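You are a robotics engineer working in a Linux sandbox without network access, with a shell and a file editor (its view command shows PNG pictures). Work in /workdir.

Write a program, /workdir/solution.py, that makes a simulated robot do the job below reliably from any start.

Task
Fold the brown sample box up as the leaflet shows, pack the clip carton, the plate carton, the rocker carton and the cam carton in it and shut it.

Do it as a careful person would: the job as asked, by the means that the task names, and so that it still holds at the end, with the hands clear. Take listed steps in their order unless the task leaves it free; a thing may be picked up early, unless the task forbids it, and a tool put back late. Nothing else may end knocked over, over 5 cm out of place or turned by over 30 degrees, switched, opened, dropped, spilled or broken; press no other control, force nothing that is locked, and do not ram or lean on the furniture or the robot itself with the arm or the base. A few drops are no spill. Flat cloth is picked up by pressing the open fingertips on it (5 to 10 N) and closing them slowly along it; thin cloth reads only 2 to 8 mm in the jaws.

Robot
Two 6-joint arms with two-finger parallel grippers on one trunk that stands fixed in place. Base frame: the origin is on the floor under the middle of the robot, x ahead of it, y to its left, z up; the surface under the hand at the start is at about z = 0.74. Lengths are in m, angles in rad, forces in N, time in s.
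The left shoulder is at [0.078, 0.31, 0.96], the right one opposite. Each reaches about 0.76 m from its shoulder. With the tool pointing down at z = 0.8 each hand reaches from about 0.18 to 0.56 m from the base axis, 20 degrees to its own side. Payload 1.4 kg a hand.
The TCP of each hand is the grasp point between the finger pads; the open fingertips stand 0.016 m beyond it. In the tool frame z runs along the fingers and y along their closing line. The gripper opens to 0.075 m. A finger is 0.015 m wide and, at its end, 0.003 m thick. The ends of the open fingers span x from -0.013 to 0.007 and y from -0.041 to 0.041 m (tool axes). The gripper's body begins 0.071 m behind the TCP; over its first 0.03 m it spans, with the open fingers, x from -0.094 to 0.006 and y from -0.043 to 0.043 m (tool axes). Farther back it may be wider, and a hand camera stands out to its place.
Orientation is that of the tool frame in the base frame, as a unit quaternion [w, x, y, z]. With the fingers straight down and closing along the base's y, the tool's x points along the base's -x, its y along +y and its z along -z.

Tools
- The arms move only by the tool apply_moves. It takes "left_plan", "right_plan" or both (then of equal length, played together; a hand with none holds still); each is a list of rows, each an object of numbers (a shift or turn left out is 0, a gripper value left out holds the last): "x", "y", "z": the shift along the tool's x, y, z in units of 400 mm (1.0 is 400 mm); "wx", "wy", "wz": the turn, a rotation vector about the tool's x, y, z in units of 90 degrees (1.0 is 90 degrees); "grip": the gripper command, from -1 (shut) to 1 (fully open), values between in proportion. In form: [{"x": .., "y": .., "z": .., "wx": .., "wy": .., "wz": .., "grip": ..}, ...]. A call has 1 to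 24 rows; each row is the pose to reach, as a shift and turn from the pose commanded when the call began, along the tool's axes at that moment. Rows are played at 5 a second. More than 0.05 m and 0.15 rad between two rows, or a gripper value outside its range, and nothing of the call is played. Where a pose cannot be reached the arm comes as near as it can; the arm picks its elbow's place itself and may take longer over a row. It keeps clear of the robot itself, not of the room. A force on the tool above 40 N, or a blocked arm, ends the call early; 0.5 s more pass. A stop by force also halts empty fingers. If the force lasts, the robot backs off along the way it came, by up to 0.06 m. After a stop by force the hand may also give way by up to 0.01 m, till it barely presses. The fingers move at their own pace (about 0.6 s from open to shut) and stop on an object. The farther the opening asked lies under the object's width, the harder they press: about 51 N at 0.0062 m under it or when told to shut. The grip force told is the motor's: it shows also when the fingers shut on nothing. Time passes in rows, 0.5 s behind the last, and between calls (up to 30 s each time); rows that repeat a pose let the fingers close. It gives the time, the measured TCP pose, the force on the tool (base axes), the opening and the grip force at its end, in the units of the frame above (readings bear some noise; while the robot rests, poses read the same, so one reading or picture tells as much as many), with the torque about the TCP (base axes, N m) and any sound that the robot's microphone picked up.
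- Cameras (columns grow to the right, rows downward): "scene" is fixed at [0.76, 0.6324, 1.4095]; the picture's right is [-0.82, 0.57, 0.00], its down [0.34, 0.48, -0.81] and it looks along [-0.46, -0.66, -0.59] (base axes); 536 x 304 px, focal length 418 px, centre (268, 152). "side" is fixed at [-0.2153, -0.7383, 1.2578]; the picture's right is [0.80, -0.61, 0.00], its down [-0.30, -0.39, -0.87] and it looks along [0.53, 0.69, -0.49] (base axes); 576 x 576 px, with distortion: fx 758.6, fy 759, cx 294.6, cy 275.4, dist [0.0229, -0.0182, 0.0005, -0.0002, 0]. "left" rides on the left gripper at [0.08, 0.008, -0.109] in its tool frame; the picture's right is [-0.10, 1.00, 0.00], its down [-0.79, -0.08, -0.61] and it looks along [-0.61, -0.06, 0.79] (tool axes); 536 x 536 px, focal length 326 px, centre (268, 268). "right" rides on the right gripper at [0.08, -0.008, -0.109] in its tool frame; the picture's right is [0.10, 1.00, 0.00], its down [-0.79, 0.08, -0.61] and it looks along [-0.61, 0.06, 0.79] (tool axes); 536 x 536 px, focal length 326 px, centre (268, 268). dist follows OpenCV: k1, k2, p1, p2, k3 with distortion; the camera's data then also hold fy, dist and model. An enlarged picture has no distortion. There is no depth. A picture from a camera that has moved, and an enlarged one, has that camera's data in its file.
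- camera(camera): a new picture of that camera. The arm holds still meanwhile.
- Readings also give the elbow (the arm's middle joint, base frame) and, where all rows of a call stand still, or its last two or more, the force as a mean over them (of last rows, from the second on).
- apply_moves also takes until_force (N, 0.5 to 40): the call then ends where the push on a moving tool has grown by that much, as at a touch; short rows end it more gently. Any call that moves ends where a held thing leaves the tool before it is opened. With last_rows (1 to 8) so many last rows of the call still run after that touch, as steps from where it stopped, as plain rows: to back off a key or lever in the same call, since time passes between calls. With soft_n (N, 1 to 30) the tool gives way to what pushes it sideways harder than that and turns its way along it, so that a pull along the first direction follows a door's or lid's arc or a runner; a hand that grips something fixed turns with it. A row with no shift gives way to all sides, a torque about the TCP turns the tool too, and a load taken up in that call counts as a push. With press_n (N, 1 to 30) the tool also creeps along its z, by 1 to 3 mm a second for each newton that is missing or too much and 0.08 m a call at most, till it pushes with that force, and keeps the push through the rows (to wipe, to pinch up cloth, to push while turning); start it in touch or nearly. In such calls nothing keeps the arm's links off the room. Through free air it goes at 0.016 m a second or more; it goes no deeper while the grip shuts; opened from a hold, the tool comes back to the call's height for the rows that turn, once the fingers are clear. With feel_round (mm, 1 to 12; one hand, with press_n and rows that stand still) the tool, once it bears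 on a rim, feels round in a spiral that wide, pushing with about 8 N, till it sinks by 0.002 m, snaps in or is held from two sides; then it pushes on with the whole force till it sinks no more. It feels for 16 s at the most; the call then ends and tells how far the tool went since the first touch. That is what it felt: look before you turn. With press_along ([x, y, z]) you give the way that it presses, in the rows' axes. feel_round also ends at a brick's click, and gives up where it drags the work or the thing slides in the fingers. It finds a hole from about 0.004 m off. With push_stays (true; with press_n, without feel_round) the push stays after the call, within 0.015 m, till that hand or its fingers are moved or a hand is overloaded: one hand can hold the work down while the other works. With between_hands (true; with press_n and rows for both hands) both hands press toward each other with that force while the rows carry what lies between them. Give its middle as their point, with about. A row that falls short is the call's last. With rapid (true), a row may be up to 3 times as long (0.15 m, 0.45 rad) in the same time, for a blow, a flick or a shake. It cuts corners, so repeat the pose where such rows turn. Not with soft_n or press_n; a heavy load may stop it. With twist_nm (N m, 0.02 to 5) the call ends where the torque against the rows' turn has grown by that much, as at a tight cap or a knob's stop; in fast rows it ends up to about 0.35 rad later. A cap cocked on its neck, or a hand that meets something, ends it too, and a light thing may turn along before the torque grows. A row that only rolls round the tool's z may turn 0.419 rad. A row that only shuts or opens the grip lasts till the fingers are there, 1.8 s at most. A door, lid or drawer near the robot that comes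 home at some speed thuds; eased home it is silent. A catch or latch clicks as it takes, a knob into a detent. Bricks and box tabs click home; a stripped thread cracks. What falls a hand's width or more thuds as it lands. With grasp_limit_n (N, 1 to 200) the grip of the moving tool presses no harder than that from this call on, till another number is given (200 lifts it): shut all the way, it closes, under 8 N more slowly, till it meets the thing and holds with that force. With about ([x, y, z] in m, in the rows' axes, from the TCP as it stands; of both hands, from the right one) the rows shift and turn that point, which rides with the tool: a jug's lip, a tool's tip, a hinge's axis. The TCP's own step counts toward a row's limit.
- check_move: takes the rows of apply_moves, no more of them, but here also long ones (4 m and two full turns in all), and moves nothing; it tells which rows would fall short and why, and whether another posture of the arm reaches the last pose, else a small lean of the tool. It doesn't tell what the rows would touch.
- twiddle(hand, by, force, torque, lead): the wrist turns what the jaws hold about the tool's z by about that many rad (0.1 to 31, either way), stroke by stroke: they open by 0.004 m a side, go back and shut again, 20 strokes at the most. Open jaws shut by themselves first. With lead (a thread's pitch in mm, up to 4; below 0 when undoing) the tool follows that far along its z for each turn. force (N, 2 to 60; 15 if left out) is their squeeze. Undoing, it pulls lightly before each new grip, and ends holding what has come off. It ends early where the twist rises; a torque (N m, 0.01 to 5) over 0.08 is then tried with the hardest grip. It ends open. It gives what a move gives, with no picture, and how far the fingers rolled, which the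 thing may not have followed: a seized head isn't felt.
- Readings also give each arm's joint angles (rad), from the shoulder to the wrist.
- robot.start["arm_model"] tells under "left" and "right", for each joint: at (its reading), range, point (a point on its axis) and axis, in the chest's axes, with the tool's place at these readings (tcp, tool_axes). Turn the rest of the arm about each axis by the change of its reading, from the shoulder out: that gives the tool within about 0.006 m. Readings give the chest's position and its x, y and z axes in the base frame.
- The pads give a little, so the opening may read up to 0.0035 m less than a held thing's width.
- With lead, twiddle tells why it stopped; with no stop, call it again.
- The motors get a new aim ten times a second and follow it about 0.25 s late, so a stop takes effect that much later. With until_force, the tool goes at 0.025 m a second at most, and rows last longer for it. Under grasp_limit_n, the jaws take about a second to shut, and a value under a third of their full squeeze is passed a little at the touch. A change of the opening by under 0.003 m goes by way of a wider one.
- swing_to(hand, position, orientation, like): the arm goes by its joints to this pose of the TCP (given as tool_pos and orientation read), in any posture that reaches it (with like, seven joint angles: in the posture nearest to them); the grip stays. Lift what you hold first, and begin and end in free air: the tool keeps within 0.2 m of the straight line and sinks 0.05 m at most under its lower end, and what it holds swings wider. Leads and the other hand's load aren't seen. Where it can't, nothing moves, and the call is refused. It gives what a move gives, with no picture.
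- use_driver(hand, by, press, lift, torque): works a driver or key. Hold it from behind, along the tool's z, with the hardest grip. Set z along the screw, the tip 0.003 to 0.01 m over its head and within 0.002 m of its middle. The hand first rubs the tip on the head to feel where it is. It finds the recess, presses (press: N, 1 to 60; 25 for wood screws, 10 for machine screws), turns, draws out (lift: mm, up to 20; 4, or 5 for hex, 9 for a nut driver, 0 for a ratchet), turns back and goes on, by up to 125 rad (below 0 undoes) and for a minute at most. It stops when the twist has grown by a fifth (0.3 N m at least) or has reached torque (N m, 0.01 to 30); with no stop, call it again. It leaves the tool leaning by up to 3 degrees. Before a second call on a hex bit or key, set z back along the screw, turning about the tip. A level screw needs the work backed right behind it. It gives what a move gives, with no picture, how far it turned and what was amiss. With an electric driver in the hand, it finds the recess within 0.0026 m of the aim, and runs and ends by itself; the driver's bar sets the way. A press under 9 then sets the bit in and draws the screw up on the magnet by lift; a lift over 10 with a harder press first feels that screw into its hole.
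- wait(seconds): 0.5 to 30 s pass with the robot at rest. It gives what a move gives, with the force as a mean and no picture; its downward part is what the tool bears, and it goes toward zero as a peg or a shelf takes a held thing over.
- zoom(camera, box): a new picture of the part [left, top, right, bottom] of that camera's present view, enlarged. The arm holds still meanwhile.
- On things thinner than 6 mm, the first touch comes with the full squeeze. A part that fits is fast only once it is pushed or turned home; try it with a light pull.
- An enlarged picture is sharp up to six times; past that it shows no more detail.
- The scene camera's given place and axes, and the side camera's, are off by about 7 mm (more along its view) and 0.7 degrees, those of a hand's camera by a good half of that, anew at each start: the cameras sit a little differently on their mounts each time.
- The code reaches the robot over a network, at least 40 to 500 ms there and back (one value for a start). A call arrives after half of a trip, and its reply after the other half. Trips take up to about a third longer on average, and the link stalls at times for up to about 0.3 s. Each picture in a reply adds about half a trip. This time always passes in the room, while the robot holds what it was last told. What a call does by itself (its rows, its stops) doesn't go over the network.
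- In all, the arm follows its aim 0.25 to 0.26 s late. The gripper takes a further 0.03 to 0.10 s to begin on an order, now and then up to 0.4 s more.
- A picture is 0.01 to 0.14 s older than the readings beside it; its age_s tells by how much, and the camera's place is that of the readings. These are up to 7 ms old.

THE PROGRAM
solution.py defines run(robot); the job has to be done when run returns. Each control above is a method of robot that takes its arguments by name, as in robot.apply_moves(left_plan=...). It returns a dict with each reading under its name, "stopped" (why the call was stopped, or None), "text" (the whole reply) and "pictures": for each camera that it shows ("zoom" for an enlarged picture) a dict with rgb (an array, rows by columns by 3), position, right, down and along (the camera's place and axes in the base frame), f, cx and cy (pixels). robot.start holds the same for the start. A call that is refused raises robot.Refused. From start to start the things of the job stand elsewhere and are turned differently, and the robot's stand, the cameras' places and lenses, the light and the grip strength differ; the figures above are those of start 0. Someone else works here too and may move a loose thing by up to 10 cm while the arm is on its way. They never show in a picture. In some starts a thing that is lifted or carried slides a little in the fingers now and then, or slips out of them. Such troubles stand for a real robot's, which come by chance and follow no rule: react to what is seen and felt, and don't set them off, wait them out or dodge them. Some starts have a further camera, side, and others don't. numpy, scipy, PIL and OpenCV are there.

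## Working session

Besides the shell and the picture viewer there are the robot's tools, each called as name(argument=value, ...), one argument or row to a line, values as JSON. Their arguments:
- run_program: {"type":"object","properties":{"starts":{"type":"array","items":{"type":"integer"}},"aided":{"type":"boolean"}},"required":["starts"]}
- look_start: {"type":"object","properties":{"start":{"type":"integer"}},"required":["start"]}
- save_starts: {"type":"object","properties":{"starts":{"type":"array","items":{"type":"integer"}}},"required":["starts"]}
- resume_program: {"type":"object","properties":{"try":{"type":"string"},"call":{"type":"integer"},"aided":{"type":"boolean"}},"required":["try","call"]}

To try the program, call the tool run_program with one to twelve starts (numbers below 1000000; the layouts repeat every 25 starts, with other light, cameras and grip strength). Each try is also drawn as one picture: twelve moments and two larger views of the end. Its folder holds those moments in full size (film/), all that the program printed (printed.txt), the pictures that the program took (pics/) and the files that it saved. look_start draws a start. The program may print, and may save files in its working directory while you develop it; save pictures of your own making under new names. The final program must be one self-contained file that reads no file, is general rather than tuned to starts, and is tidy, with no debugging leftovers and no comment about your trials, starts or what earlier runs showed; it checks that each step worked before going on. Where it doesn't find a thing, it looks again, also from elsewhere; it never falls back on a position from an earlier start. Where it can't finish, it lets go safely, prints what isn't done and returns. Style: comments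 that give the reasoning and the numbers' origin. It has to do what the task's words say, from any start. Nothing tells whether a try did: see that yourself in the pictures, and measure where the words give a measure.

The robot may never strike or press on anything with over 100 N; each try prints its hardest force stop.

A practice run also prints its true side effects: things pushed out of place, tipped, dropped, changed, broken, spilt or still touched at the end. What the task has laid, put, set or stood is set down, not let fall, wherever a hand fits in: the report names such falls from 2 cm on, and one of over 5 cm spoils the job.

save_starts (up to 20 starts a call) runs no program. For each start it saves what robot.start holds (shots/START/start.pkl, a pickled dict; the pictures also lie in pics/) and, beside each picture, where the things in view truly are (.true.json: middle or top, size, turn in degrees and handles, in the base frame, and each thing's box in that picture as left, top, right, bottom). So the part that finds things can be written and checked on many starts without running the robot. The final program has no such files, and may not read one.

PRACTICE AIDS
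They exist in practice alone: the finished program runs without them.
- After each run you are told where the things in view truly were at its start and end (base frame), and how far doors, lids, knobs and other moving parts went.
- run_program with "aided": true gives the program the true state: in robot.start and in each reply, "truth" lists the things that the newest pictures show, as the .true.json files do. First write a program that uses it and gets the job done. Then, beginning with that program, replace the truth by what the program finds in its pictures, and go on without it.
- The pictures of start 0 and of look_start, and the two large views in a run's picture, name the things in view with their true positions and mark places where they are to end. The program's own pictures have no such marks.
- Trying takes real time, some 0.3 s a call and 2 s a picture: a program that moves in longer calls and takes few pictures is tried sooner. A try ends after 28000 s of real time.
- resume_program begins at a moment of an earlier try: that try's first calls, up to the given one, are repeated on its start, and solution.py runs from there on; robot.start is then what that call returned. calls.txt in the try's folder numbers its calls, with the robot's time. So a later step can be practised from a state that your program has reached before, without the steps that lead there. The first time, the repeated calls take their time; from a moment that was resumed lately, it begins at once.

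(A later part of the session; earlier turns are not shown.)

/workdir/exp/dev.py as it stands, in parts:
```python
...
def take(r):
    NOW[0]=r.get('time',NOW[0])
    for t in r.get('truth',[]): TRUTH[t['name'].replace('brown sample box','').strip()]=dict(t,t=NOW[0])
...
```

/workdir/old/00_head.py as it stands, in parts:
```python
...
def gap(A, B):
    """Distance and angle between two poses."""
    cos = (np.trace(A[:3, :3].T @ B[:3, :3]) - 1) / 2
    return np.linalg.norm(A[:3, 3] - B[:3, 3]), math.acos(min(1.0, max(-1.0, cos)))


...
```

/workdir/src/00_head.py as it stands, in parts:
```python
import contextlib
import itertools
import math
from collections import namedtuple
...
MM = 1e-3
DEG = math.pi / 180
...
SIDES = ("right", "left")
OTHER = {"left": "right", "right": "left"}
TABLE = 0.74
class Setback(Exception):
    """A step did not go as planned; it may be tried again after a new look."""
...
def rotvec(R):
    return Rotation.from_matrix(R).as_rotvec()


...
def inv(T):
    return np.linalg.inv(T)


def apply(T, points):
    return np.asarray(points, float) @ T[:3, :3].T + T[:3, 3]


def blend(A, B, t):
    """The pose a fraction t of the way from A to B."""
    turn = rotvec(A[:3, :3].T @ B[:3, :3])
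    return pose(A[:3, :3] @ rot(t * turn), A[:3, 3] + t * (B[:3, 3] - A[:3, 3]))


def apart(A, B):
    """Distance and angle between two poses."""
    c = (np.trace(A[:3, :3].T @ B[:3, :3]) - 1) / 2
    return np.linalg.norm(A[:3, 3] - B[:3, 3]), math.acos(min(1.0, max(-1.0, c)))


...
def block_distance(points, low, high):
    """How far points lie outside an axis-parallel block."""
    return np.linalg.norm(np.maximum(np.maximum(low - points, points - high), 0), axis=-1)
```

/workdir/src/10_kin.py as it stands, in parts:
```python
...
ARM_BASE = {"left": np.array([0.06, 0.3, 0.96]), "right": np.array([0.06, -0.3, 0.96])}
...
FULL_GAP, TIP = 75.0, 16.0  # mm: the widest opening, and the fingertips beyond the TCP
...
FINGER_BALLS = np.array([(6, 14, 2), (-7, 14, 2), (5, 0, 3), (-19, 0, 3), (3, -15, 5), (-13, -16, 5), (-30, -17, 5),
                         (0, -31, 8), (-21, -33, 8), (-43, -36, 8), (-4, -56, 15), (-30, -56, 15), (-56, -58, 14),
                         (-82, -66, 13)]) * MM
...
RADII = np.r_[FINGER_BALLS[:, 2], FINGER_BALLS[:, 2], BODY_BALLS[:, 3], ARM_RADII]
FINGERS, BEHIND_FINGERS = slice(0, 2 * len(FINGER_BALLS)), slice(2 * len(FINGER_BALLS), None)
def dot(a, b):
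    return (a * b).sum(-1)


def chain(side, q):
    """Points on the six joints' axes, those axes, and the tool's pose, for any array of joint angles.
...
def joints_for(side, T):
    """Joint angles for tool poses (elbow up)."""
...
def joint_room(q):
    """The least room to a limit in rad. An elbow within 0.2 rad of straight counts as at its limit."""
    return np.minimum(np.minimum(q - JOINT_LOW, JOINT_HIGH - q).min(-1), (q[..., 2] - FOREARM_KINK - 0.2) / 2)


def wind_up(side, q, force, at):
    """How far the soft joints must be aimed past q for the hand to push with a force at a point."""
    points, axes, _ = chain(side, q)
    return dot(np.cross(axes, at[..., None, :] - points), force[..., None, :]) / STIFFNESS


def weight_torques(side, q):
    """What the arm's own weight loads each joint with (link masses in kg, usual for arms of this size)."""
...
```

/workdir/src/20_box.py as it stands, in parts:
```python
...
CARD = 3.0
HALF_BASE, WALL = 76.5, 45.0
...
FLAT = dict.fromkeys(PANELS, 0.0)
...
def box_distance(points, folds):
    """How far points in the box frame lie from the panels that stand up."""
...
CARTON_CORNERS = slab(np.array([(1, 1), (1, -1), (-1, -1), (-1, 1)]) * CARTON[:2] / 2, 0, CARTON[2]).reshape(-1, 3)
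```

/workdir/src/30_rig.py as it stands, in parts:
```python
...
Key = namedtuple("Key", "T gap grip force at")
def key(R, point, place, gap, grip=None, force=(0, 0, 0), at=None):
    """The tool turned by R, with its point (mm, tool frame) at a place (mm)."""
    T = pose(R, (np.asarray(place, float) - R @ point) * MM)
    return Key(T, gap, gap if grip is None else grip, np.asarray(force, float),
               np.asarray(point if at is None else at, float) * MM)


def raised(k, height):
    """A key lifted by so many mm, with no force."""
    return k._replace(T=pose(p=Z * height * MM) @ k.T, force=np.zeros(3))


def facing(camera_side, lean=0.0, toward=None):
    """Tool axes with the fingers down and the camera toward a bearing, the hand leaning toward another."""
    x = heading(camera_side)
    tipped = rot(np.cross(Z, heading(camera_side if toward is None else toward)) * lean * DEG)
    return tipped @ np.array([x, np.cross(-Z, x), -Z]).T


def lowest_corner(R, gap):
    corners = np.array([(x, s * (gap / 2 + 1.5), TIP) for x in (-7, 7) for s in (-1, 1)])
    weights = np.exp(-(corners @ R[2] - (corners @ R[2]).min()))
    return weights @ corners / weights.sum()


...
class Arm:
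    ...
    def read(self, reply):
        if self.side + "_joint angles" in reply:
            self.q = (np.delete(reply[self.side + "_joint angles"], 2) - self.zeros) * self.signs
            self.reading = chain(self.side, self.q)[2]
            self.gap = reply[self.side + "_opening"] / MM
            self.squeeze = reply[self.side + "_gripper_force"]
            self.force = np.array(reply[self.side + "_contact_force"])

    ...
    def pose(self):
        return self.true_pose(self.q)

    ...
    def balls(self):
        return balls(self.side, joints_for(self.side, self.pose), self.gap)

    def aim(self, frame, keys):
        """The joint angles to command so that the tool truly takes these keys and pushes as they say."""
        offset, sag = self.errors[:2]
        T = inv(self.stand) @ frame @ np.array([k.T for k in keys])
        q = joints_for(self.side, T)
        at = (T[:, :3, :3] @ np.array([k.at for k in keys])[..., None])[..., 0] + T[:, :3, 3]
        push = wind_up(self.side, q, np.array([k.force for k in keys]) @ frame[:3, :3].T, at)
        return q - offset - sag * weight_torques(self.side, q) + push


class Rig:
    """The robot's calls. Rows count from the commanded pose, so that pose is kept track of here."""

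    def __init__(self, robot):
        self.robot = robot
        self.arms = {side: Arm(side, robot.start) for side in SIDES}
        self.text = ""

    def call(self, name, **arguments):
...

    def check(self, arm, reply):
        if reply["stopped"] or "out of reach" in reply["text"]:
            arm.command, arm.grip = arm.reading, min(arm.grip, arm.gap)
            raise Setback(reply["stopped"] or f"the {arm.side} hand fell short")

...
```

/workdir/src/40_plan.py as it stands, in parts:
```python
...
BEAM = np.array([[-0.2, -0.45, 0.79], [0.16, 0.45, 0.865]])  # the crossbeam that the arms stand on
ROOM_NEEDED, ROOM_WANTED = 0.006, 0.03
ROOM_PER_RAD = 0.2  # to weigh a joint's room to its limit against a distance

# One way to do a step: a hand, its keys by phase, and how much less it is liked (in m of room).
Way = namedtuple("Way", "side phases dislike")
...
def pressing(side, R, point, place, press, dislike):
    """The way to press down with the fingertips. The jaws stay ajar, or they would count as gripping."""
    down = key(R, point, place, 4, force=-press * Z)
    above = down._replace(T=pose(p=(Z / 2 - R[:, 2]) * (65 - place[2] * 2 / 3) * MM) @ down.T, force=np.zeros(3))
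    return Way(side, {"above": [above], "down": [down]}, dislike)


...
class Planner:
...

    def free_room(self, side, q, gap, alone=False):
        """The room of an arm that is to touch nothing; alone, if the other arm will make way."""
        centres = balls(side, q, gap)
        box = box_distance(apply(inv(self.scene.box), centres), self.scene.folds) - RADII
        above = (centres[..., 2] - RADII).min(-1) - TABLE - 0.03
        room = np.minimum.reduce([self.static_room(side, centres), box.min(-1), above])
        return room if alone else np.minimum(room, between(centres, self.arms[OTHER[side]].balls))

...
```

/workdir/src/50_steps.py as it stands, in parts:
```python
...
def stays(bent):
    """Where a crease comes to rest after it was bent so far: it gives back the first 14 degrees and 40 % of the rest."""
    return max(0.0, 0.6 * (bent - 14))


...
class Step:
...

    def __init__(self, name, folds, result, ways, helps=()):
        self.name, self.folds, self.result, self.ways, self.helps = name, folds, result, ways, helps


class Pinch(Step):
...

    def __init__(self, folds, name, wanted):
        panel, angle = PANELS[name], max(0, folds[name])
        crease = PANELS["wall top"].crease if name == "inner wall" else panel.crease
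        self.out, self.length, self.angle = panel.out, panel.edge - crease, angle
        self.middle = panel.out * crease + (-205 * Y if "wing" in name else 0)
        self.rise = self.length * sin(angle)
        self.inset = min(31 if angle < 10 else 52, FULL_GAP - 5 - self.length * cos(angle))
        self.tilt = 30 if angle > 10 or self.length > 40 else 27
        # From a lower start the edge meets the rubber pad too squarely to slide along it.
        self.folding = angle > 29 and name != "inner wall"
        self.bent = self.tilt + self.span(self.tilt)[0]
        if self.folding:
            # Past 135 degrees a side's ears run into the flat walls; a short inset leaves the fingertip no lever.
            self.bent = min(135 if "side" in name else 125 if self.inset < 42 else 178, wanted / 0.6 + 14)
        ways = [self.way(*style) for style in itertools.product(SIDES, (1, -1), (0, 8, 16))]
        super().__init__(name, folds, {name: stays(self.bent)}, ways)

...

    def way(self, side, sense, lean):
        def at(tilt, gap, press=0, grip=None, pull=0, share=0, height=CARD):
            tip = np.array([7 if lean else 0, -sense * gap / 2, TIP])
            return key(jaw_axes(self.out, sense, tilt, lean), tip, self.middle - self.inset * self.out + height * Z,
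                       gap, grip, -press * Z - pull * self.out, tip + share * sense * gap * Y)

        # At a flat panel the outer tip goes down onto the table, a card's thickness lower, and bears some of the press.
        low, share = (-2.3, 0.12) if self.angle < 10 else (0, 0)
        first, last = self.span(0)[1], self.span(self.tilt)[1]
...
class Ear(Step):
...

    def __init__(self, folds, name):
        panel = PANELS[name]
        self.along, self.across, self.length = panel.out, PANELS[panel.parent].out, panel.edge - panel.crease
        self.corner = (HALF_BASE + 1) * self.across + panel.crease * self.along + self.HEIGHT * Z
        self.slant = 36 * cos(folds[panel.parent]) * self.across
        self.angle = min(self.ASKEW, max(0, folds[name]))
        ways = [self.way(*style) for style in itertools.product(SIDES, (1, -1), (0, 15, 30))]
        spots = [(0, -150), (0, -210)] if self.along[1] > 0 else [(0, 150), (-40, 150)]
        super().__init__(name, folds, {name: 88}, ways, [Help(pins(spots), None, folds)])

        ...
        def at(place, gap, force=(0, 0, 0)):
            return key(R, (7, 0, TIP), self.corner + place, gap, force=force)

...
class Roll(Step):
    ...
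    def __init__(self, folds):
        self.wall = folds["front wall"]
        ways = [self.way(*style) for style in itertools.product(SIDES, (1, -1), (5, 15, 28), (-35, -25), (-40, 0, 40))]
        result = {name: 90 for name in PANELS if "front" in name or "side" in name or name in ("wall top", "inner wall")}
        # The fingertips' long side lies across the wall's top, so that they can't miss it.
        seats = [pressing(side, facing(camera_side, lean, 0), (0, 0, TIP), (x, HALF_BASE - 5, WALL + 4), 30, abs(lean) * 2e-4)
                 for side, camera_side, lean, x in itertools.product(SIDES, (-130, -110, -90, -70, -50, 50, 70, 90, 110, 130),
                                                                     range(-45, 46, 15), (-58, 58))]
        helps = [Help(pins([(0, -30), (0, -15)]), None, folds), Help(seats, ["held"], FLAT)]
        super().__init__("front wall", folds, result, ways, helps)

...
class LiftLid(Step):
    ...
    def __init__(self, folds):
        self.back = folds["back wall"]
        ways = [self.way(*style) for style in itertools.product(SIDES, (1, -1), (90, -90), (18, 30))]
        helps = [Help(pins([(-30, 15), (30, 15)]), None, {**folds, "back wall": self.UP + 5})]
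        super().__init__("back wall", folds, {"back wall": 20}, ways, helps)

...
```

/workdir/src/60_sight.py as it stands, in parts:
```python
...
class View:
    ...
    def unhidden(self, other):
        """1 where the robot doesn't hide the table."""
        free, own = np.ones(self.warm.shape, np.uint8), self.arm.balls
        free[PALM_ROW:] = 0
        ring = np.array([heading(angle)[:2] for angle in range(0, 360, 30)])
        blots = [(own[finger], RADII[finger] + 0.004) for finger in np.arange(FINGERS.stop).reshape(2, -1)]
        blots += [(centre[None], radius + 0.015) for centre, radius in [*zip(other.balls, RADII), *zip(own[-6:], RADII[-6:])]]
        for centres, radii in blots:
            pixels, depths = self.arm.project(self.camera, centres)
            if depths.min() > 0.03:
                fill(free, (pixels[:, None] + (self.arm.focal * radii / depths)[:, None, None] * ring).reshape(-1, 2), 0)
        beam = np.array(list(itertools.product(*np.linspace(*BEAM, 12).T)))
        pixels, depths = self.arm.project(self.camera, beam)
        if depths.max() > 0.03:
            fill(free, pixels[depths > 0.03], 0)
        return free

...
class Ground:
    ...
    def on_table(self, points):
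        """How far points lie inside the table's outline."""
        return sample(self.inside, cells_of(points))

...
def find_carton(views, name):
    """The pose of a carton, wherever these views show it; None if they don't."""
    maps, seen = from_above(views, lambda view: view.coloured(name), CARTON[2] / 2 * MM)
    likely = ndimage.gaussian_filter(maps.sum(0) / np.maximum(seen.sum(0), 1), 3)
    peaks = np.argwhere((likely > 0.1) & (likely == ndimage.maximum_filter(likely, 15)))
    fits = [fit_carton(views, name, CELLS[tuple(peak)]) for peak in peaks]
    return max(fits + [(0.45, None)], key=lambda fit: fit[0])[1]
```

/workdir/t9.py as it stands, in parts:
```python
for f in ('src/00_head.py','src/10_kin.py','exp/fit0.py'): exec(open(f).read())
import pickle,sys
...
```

```bash
cd /workdir && sed -i 's/fits + \[(0.45, None)\]/fits + [(0.52, None)]/' src/60_sight.py && python3 - <<'EOF'
s=open('src/30_rig.py').read()
s=s.replace('''def raised(k, height):''','''def stacked(keys):
    """Many keys as one whose fields are arrays."""
    return Key(*map(np.array, zip(*keys)))


def raised(k, height):''')
a=s.index("    def aim(self"); b=s.index("class Rig")
s=s[:a]+'''    def aim(self, frame, k):
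        """The joint angles to command so that the tool truly takes a key and pushes as it says."""
        offset, sag = self.errors[:2]
        T = inv(self.stand) @ frame @ k.T
        q = joints_for(self.side, T)
        push = wind_up(self.side, q, k.force @ frame[:3, :3].T, dot(T[..., :3, :3], k.at[..., None, :]) + T[..., :3, 3])
        return q - offset - sag * weight_torques(self.side, q) + push


'''+s[b:]
a=s.index("    def check(self")
s=s[:a]+'''    def check(self, sides, reply):
        if reply["stopped"] or "out of reach" in reply["text"]:
            for arm in map(self.arms.get, sides):
                arm.command, arm.grip = arm.reading, min(arm.grip, arm.gap)
            raise Setback(reply["stopped"] or "a hand fell short")

    def swing(self, side, q):
        """Go through free air by the joints. The pose is absolute, which also rights the tracked command."""
        arm, T = self.arms[side], chain(side, q)[2]
        x, y, z, w = Rotation.from_matrix(T[:3, :3]).as_quat().tolist()
        reply = self.call("swing_to", hand=side, position=T[:3, 3].tolist(), orientation=[w, x, y, z],
                          like=np.insert(q * arm.signs + arm.zeros, 2, 0).tolist())
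        arm.command = T
        self.check([side], reply)

    def play(self, targets, pace, **options):
        """Take one hand or both through commanded poses with their openings, at most pace mm a row."""
        def rows_needed(A, a, B, b):
            distance, angle = apart(A, B)
            return math.ceil(max(distance / MM / pace, angle / 0.12, abs(b - a) / pace / 2, 1))

        def row(arm, T, grip):
            D = inv(arm.command) @ T
            numbers = np.r_[D[:3, 3] / 0.4, rotvec(D[:3, :3]) / (90 * DEG), np.clip(2 * grip / FULL_GAP - 1, -1, 1)]
            return dict(zip(("x", "y", "z", "wx", "wy", "wz", "grip"), numbers.tolist()))

        arms, moments = [self.arms[side] for side in targets], []
        stops = [[(arm.command, arm.grip) for arm in arms], *zip(*targets.values())]
        for before, after in zip(stops, stops[1:]):
            legs = [(*a, *b) for a, b in zip(before, after)]
            n = max(rows_needed(*leg) for leg in legs)
            moments += [[(blend(A, B, i / n), a + (b - a) * i / n) for A, a, B, b in legs] for i in range(1, n + 1)]
        for first in range(0, len(moments), 24):
            tracks = dict(zip(arms, zip(*moments[first:first + 24])))
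            plans = {arm.side + "_plan": [row(arm, *stop) for stop in track] for arm, track in tracks.items()}
            reply = self.call("apply_moves", **plans, **options)
            for arm, track in tracks.items():
                arm.command, arm.grip = track[-1]
            self.check(targets, reply)

    def go(self, frame, keys, pace=25, **options):
        """Take each hand that is named through its keys."""
        targets = {side: [(chain(side, self.arms[side].aim(frame, k))[2], k.grip) for k in own] for side, own in keys.items()}
        self.play(targets, pace, **options)

    def set_grip(self, side, grip):
        arm = self.arms[side]
        if abs(arm.grip - grip) > 3:
            self.play({side: [(arm.command, grip)]}, 40)


'''
open('src/30_rig.py','w').write(s)

s=open('src/40_plan.py').read()
a=s.index("# One way to do a step"); b=s.index("    def free_room")
s=s[:a]+'''BULK = np.r_[0, 9, 10, 14, 23, 24, FINGERS.stop:len(RADII) - 1]  # the balls that matter between the arms

# One way to do a step: its keys by phase, and how much less it is liked (in m of room).
Way = namedtuple("Way", "phases dislike")
# What the other hand does meanwhile: its choice of ways to press, during which phases, and the box's shape then.
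Help = namedtuple("Help", "choice phases folds")
Plan = namedtuple("Plan", "cost room side way helps")
NO_PLAN = Plan(np.inf, -1.0, None, None, [])
Rated = namedtuple("Rated", "ways cost room balls")


def outline_of(way):
    """A few keys that stand for the whole motion, each with the name of its phase."""
    return [(phase, keys[i]) for phase, keys in way.phases.items() for i in sorted({0, len(keys) // 2, len(keys) - 1})]


class Choice:
    """Ways to do the same thing, with the keys that outline them in one array."""

    def __init__(self, ways):
        self.ways, self.dislike = ways, np.array([way.dislike for way in ways])
        self.keys = stacked([stacked([k for _, k in outline_of(way)]) for way in ways])


def between(a, b):
    """The least distance between two arms, for each row of poses of the first against all poses of the second."""
    a, b, radii = a[..., BULK, :], b[..., BULK, :].reshape(-1, 3), RADII[BULK]
    d = (cdist(a.reshape(-1, 3), b) - np.tile(radii, len(b) // len(radii))).min(1)
    return (d.reshape(a.shape[:-1]) - radii).reshape(len(a), -1).min(1)


def tightness(room):
    return np.maximum(ROOM_WANTED - room, 0) ** 2 / ROOM_WANTED + (room < ROOM_NEEDED) * 0.2


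def pressing(R, point, place, press, dislike):
    """The way to press down with the fingertips. The jaws stay ajar, or they would count as gripping."""
    down = key(R, point, place, 4, force=-press * Z)
    above = down._replace(T=pose(p=(Z / 2 - R[:, 2]) * (65 - place[2] * 2 / 3) * MM) @ down.T, force=np.zeros(3))
    return Way({"above": [above], "down": [down]}, dislike)


@functools.lru_cache
def pins(spots, press=22, leans=(18, 32, 44)):
    """Ways to pin the blank at one of these spots. 22 N withstand 10 N sideways."""
    ways = []
    for camera_side in range(0, 360, 45):
        for lean, toward in [(0, 0), *itertools.product(leans, range(0, 360, 30))]:
            R = facing(camera_side, lean, toward)
            ways += [pressing(R, lowest_corner(R, 4), spot, press, lean * 1e-4) for spot in spots]
    return Choice(ways)


class Planner:
    """Chooses among ways by the room that they leave to the joints' limits and to all that is in the way."""

    def __init__(self, arms, scene):
        self.arms, self.scene = arms, scene

    def static_room(self, side, centres):
        hand, r = centres[..., :-5, :], RADII[:-5]
        own = np.linalg.norm(hand[..., None, :] - centres[..., None, -2:, :], axis=-1).min(-1) - RADII[-1]
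        stand = block_distance(hand, ARM_BASE[side] - 0.1 * Z, ARM_BASE[side] + 0.02 * Z) - 0.065
        room = np.minimum.reduce([own, stand, block_distance(hand, *BEAM), self.scene.ground.distance(hand)]) - r
        return np.minimum(room.min(-1), (hand[..., 2] - r - TABLE - 0.015)[..., BEHIND_FINGERS].min(-1))

    def rate(self, choice, side, step, box, folds, part):
        """Those ways that one hand can take. Only this part of its balls has to keep off the box."""
        arm, frames = self.arms[side], box @ step.moves
        T = frames[:, None] @ choice.keys.T[:, None]  # by way, frame and key
        q = joints_for(side, T)
        limits = joint_room(q - arm.errors[0])
        fit = np.flatnonzero(limits.min((1, 2)) > 0)
        if not len(fit):
            return Rated([], [], [], [])
        T, keys = T[fit], Key(*(field[fit] for field in choice.keys))
        aims, gaps = np.stack([arm.aim(frame, keys) for frame in frames], 1), keys.gap[:, None]
        centres = balls(side, q[fit], gaps)
        boxes = frames if step.name == "box" else [box] * len(frames)
        local = np.stack([apply(inv(B), centres[:, i, :, part]) for i, B in enumerate(boxes)], 1)
        tips = centres[..., (0, len(FINGER_BALLS)), :]
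        rooms = [ROOM_PER_RAD * np.minimum(limits[fit], joint_room(aims)),
                 self.static_room(side, centres),
                 # The robot holds back from itself by the commanded pose, so that one needs room too.
                 block_distance(balls(side, aims, gaps), *BEAM) - RADII - 0.005,
                 3 * (box_distance(local, folds) - RADII[part]),  # the box's place is known best
                 np.where(tips[..., 2] < TABLE + 0.012, self.scene.ground.on_table(tips) - 0.005, 1)]
        rooms = np.array([room.reshape(len(fit), -1).min(1) for room in rooms])
        cost = tightness(rooms).sum(0) + choice.dislike[fit]
        for name, carton in self.scene.cartons.items():
            if name != step.name:
                cost += np.clip(0.006 - carton_distance(centres, RADII, carton).min((1, 2, 3)), 0, 0.015)
        order = [i for i in np.argsort(cost) if rooms[:, i].min() > 0]
        return Rated([choice.ways[i] for i in fit[order]], cost[order], rooms.min(0)[order], centres[order])

    def plan(self, step, box):
        """The best way to do a step if the box lies so, with the other hand's part in it."""
        best = NO_PLAN
        for side in SIDES:
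            own = self.rate(step.choice, side, step, box, step.folds, step.keeps_off)
            helpers = [self.rate(h.choice, OTHER[side], step, box, h.folds, slice(None)) for h in step.helps if own.ways]
            if not all(rated.ways for rated in helpers):
                continue
            for way, cost, room, centres in zip(*own):
                if cost + sum(rated.cost[0] for rated in helpers) > best.cost - 0.001:
                    break
                chosen = []
                for h, rated in zip(step.helps, helpers):
                    meanwhile = [h.phases is None or phase in h.phases for phase, _ in outline_of(way)]
                    gaps = np.min([between(rated.balls[:, i, -1], c[meanwhile]) for i, c in enumerate(centres)], 0) - 0.005
                    i = np.argmin(rated.cost + tightness(gaps))
                    cost, room = cost + rated.cost[i] + tightness(gaps[i]), min(room, rated.room[i], gaps[i])
                    chosen.append(rated.ways[i])
                if room > 0 and cost < best.cost:
                    best = Plan(cost, room, side, way, chosen)
        return best

'''+s[b:]
open('src/40_plan.py','w').write(s)

s=open('src/20_box.py').read()
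s=s.rstrip('\n')+'''


def carton_distance(centres, radii, carton):
    return block_distance(apply(inv(carton), centres), CARTON_CORNERS.min(0), CARTON_CORNERS.max(0)) - radii


'''
open('src/20_box.py','w').write(s)
s=open('src/00_head.py').read()
s=s.replace("import contextlib\n","import contextlib\nimport functools\n"); open('src/00_head.py','w').write(s)

import re
s=open('src/50_steps.py').read()
s=s.replace("itertools.product(SIDES, ","itertools.product(").replace("def way(self, side, ","def way(self, ").replace("Way(side, ","Way(")
s=s.replace('''    """Where a crease comes to rest after it was bent so far: it gives back the first 14 degrees and 40 % of the rest."""
    return max(0.0, 0.6 * (bent - 14))''','''    """Where a crease comes to rest after it was bent so far: it gives back 24 degrees and a good quarter of the rest."""
    return max(0.0, 0.73 * (bent - 24))''')
s=s.replace('''    def __init__(self, name, folds, result, ways, helps=()):
        self.name, self.folds, self.result, self.ways, self.helps = name, folds, result, ways, helps
''','''    moves = np.eye(4)[None]  # where the step takes its keys along to, in the box frame
    keeps_off = BEHIND_FINGERS  # the balls that must not meet the box

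    def __init__(self, name, folds, result, choice, helps=()):
        self.name, self.folds, self.result, self.choice, self.helps = name, dict(folds), result, choice, helps

    def ways(self, *styles):
        return Choice([self.way(*style) for style in itertools.product(*styles)])
''')
s=re.sub(r"ways = \[self.way\(\*style\) for style in itertools.product\((.*)\)\]",r"ways = self.ways(\1)",s)
s=s.replace("def __init__(self, folds, name, wanted):","def __init__(self, folds, name):")
s=s.replace('''            self.bent = min(135 if "side" in name else 125 if self.inset < 42 else 178, wanted / 0.6 + 14)
''','''            # The flap has to stay springy, since only its push on the inner wall keeps the lid shut.
            self.bent = 135 if "side" in name else 104 if "flap" in name else 125 if self.inset < 42 else 178
''').replace("{name: stays(self.bent)}","{name: min(90, stays(self.bent))}")
s=s.replace("spots = [(0, -150), (0, -210)] if self.along[1] > 0 else [(0, 150), (-40, 150)]","spots = ((0, -150, CARD), (0, -210, CARD)) if self.along[1] > 0 else ((0, 150, CARD), (-40, 150, CARD))")
a=s.index("        seats = ["); b=s.index("        super().__init__(\"front wall\"")
s=s[:a]+'''        styles = itertools.product((-130, -110, -90, -70, -50, 50, 70, 90, 110, 130), range(-45, 46, 15), (-60, 60))
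        seats = [pressing(facing(camera_side, lean, 0), (0, 0, TIP), (x, HALF_BASE - 5, WALL + 4), 30, abs(lean) * 2e-4)
                 for camera_side, lean, x in styles]
        helps = [Help(pins(((0, -30, CARD), (0, -15, CARD))), None, folds), Help(Choice(seats), ["held"], FLAT)]
'''+s[b:]
s=s.replace("pins([(-30, 15), (30, 15)])","pins(((-30, 15, CARD), (30, 15, CARD)))")
s=s.replace('''        styles = itertools.product((0, 90, 180, 270), (0, 180), (-15, 0, 15, 30, 45))
        super().__init__(name, folds, {}, [self.way(*style) for style in styles])''','''        super().__init__(name, folds, {}, self.ways((0, 90, 180, 270), (0, 180), (-15, 0, 15, 30, 45)))''')
open('src/50_steps.py','w').write(s)
EOF
grep -n "side" src/50_steps.py | grep -v '"' | head -20; cat runs/052*/log.txt | tail -15; grep -n "Pinch\|lift\|look" runs/030*/log.txt | tail -12
```

```text
50:            # Past 135 degrees a side's ears run into the flat walls; a short inset leaves the fingertip no lever.
111:    A creased side is so limp that a push on its ear only tips it. So the jaws first shut on the ear askew,
112:    which breaks its crease and keeps the side upright. Then the outer finger sweeps it far round.
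145:        def nip(past, inside, outside, push=0):
147:            place = self.corner + (edge - past) * self.along + (outside - inside) / 2 * self.across
148:            return key(facing(bearing(-sense * self.along), lean), (7, 0, TIP), place, inside + outside,
189:        # The fingertips' long side lies across the wall's top, so that they can't miss it.
191:        seats = [pressing(facing(camera_side, lean, 0), (0, 0, TIP), (x, HALF_BASE - 5, WALL + 4), 30, abs(lean) * 2e-4)
192:                 for camera_side, lean, x in styles]
259:    def way(self, wing, camera_side, lean):
261:            R = facing(camera_side, lean * angle / self.UP, 90)
  look [ 0.374 -0.119] -3 11 {wall top: 77, Rside: 88, Rfront ear: 90, inner wall: 102, front wall: 90, Rback ear: 90, Lside: 88, lid flap: 61, Lback ear: 85, back wall: 23, Lfront ear: 90}
735s Shut lid room 16 Rcam 167 lean 44>-120 x-49 | Lcam 180 lean 32>90 x30
   down: err [ 1. -3.  1.] gap 75/75 sq 0 F [-0. -1.  1.] box [0. 0. 1.] 0 0 {Rlid wing: 86}
   raise: err [-0.  1. -0.] gap 60/60 sq 0 F [-3. -1. -0.] box [0. 0. 1.] 0 0 {Lback ear: 89, lid: 9}
   over: err [ 0. -6. -1.] gap 75/75 sq 0 F [-2. -3.  0.] box [0. 0. 1.] 0 0 {lid: 20, Llid wing: 85}
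   wings: err [-3. -6. -2.] gap 75/75 sq 0 F [-0. -2.  1.] box [1. 0. 1.] -1 0 {lid: 59}
   flap: err [ -6. -15.  -8.] gap 60/60 sq 0 F [3. 1. 2.] box [-2.  9.  1.] -1 0 {lid flap: 88, lid: 91, Llid wing: 87}
   home: err [ -8. -15.  -6.] gap 59/60 sq 0 F [ 1. -2. 12.] box [-2.  9.  1.] -1 0 {Rside: 90, lid flap: 84, Rlid wing: 88, lid: 95}
   dwell: err [ -8. -15.  -6.] gap 59/60 sq 0 F [ 0. -2. 12.] box [-3. 10.  1.] -1 0 {}
   leave: err [-1.  1. -3.] gap 60/60 sq 0 F [-1. -1. -2.] box [-4. 15.  1.] -3 0 {back wall: 87}
  look [ 0.371 -0.104] -6 10 {}
  look [ 0.371 -0.104] -6 10 {}
31:  look [ 0.378 -0.132] -1 8 {}
32:354s Pinch inner wall room 21 Rcam 180 lean 8>-180 | 
33:   lift: err [-4. -7. -4.] gap 63/63 sq 6 F [-0.  4. 22.] box [-0.  0.  2.] 0 0 {wall top: 13, Lside: 86, inner wall: 45, Lfront ear: 123}
35:  look [ 0.377 -0.136] -1 9 {}
36:368s Pinch inner wall room 22 Rcam 180 lean 8>-180 | 
37:   lift: err [-4. -8. -4.] gap 57/60 sq 4 F [-1.  4. 21.] box [0. 0. 2.] 0 0 {wall top: 8, Lside: 86, inner wall: 66, Lfront ear: 124}
39:  look [ 0.376 -0.142] -1 9 {}
40:383s Pinch inner wall room 25 Rcam 180 lean 16>-180 | 
41:   lift: err [ -6. -14.  -8.] gap 31/49 sq 0 F [-1.  1. 23.] box [0. 0. 2.] 0 0 {wall top: 12, Lside: 84, inner wall: 109, Lfront ear: 113}
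45:  look [ 0.376 -0.143] -1 9 {}
51:  look [ 0.376 -0.143] -1 10 {}
60:  look [ 0.378 -0.167] -2 10 {front wall: 20, back wall: 0, inner wall: 54, lid: 0}
```

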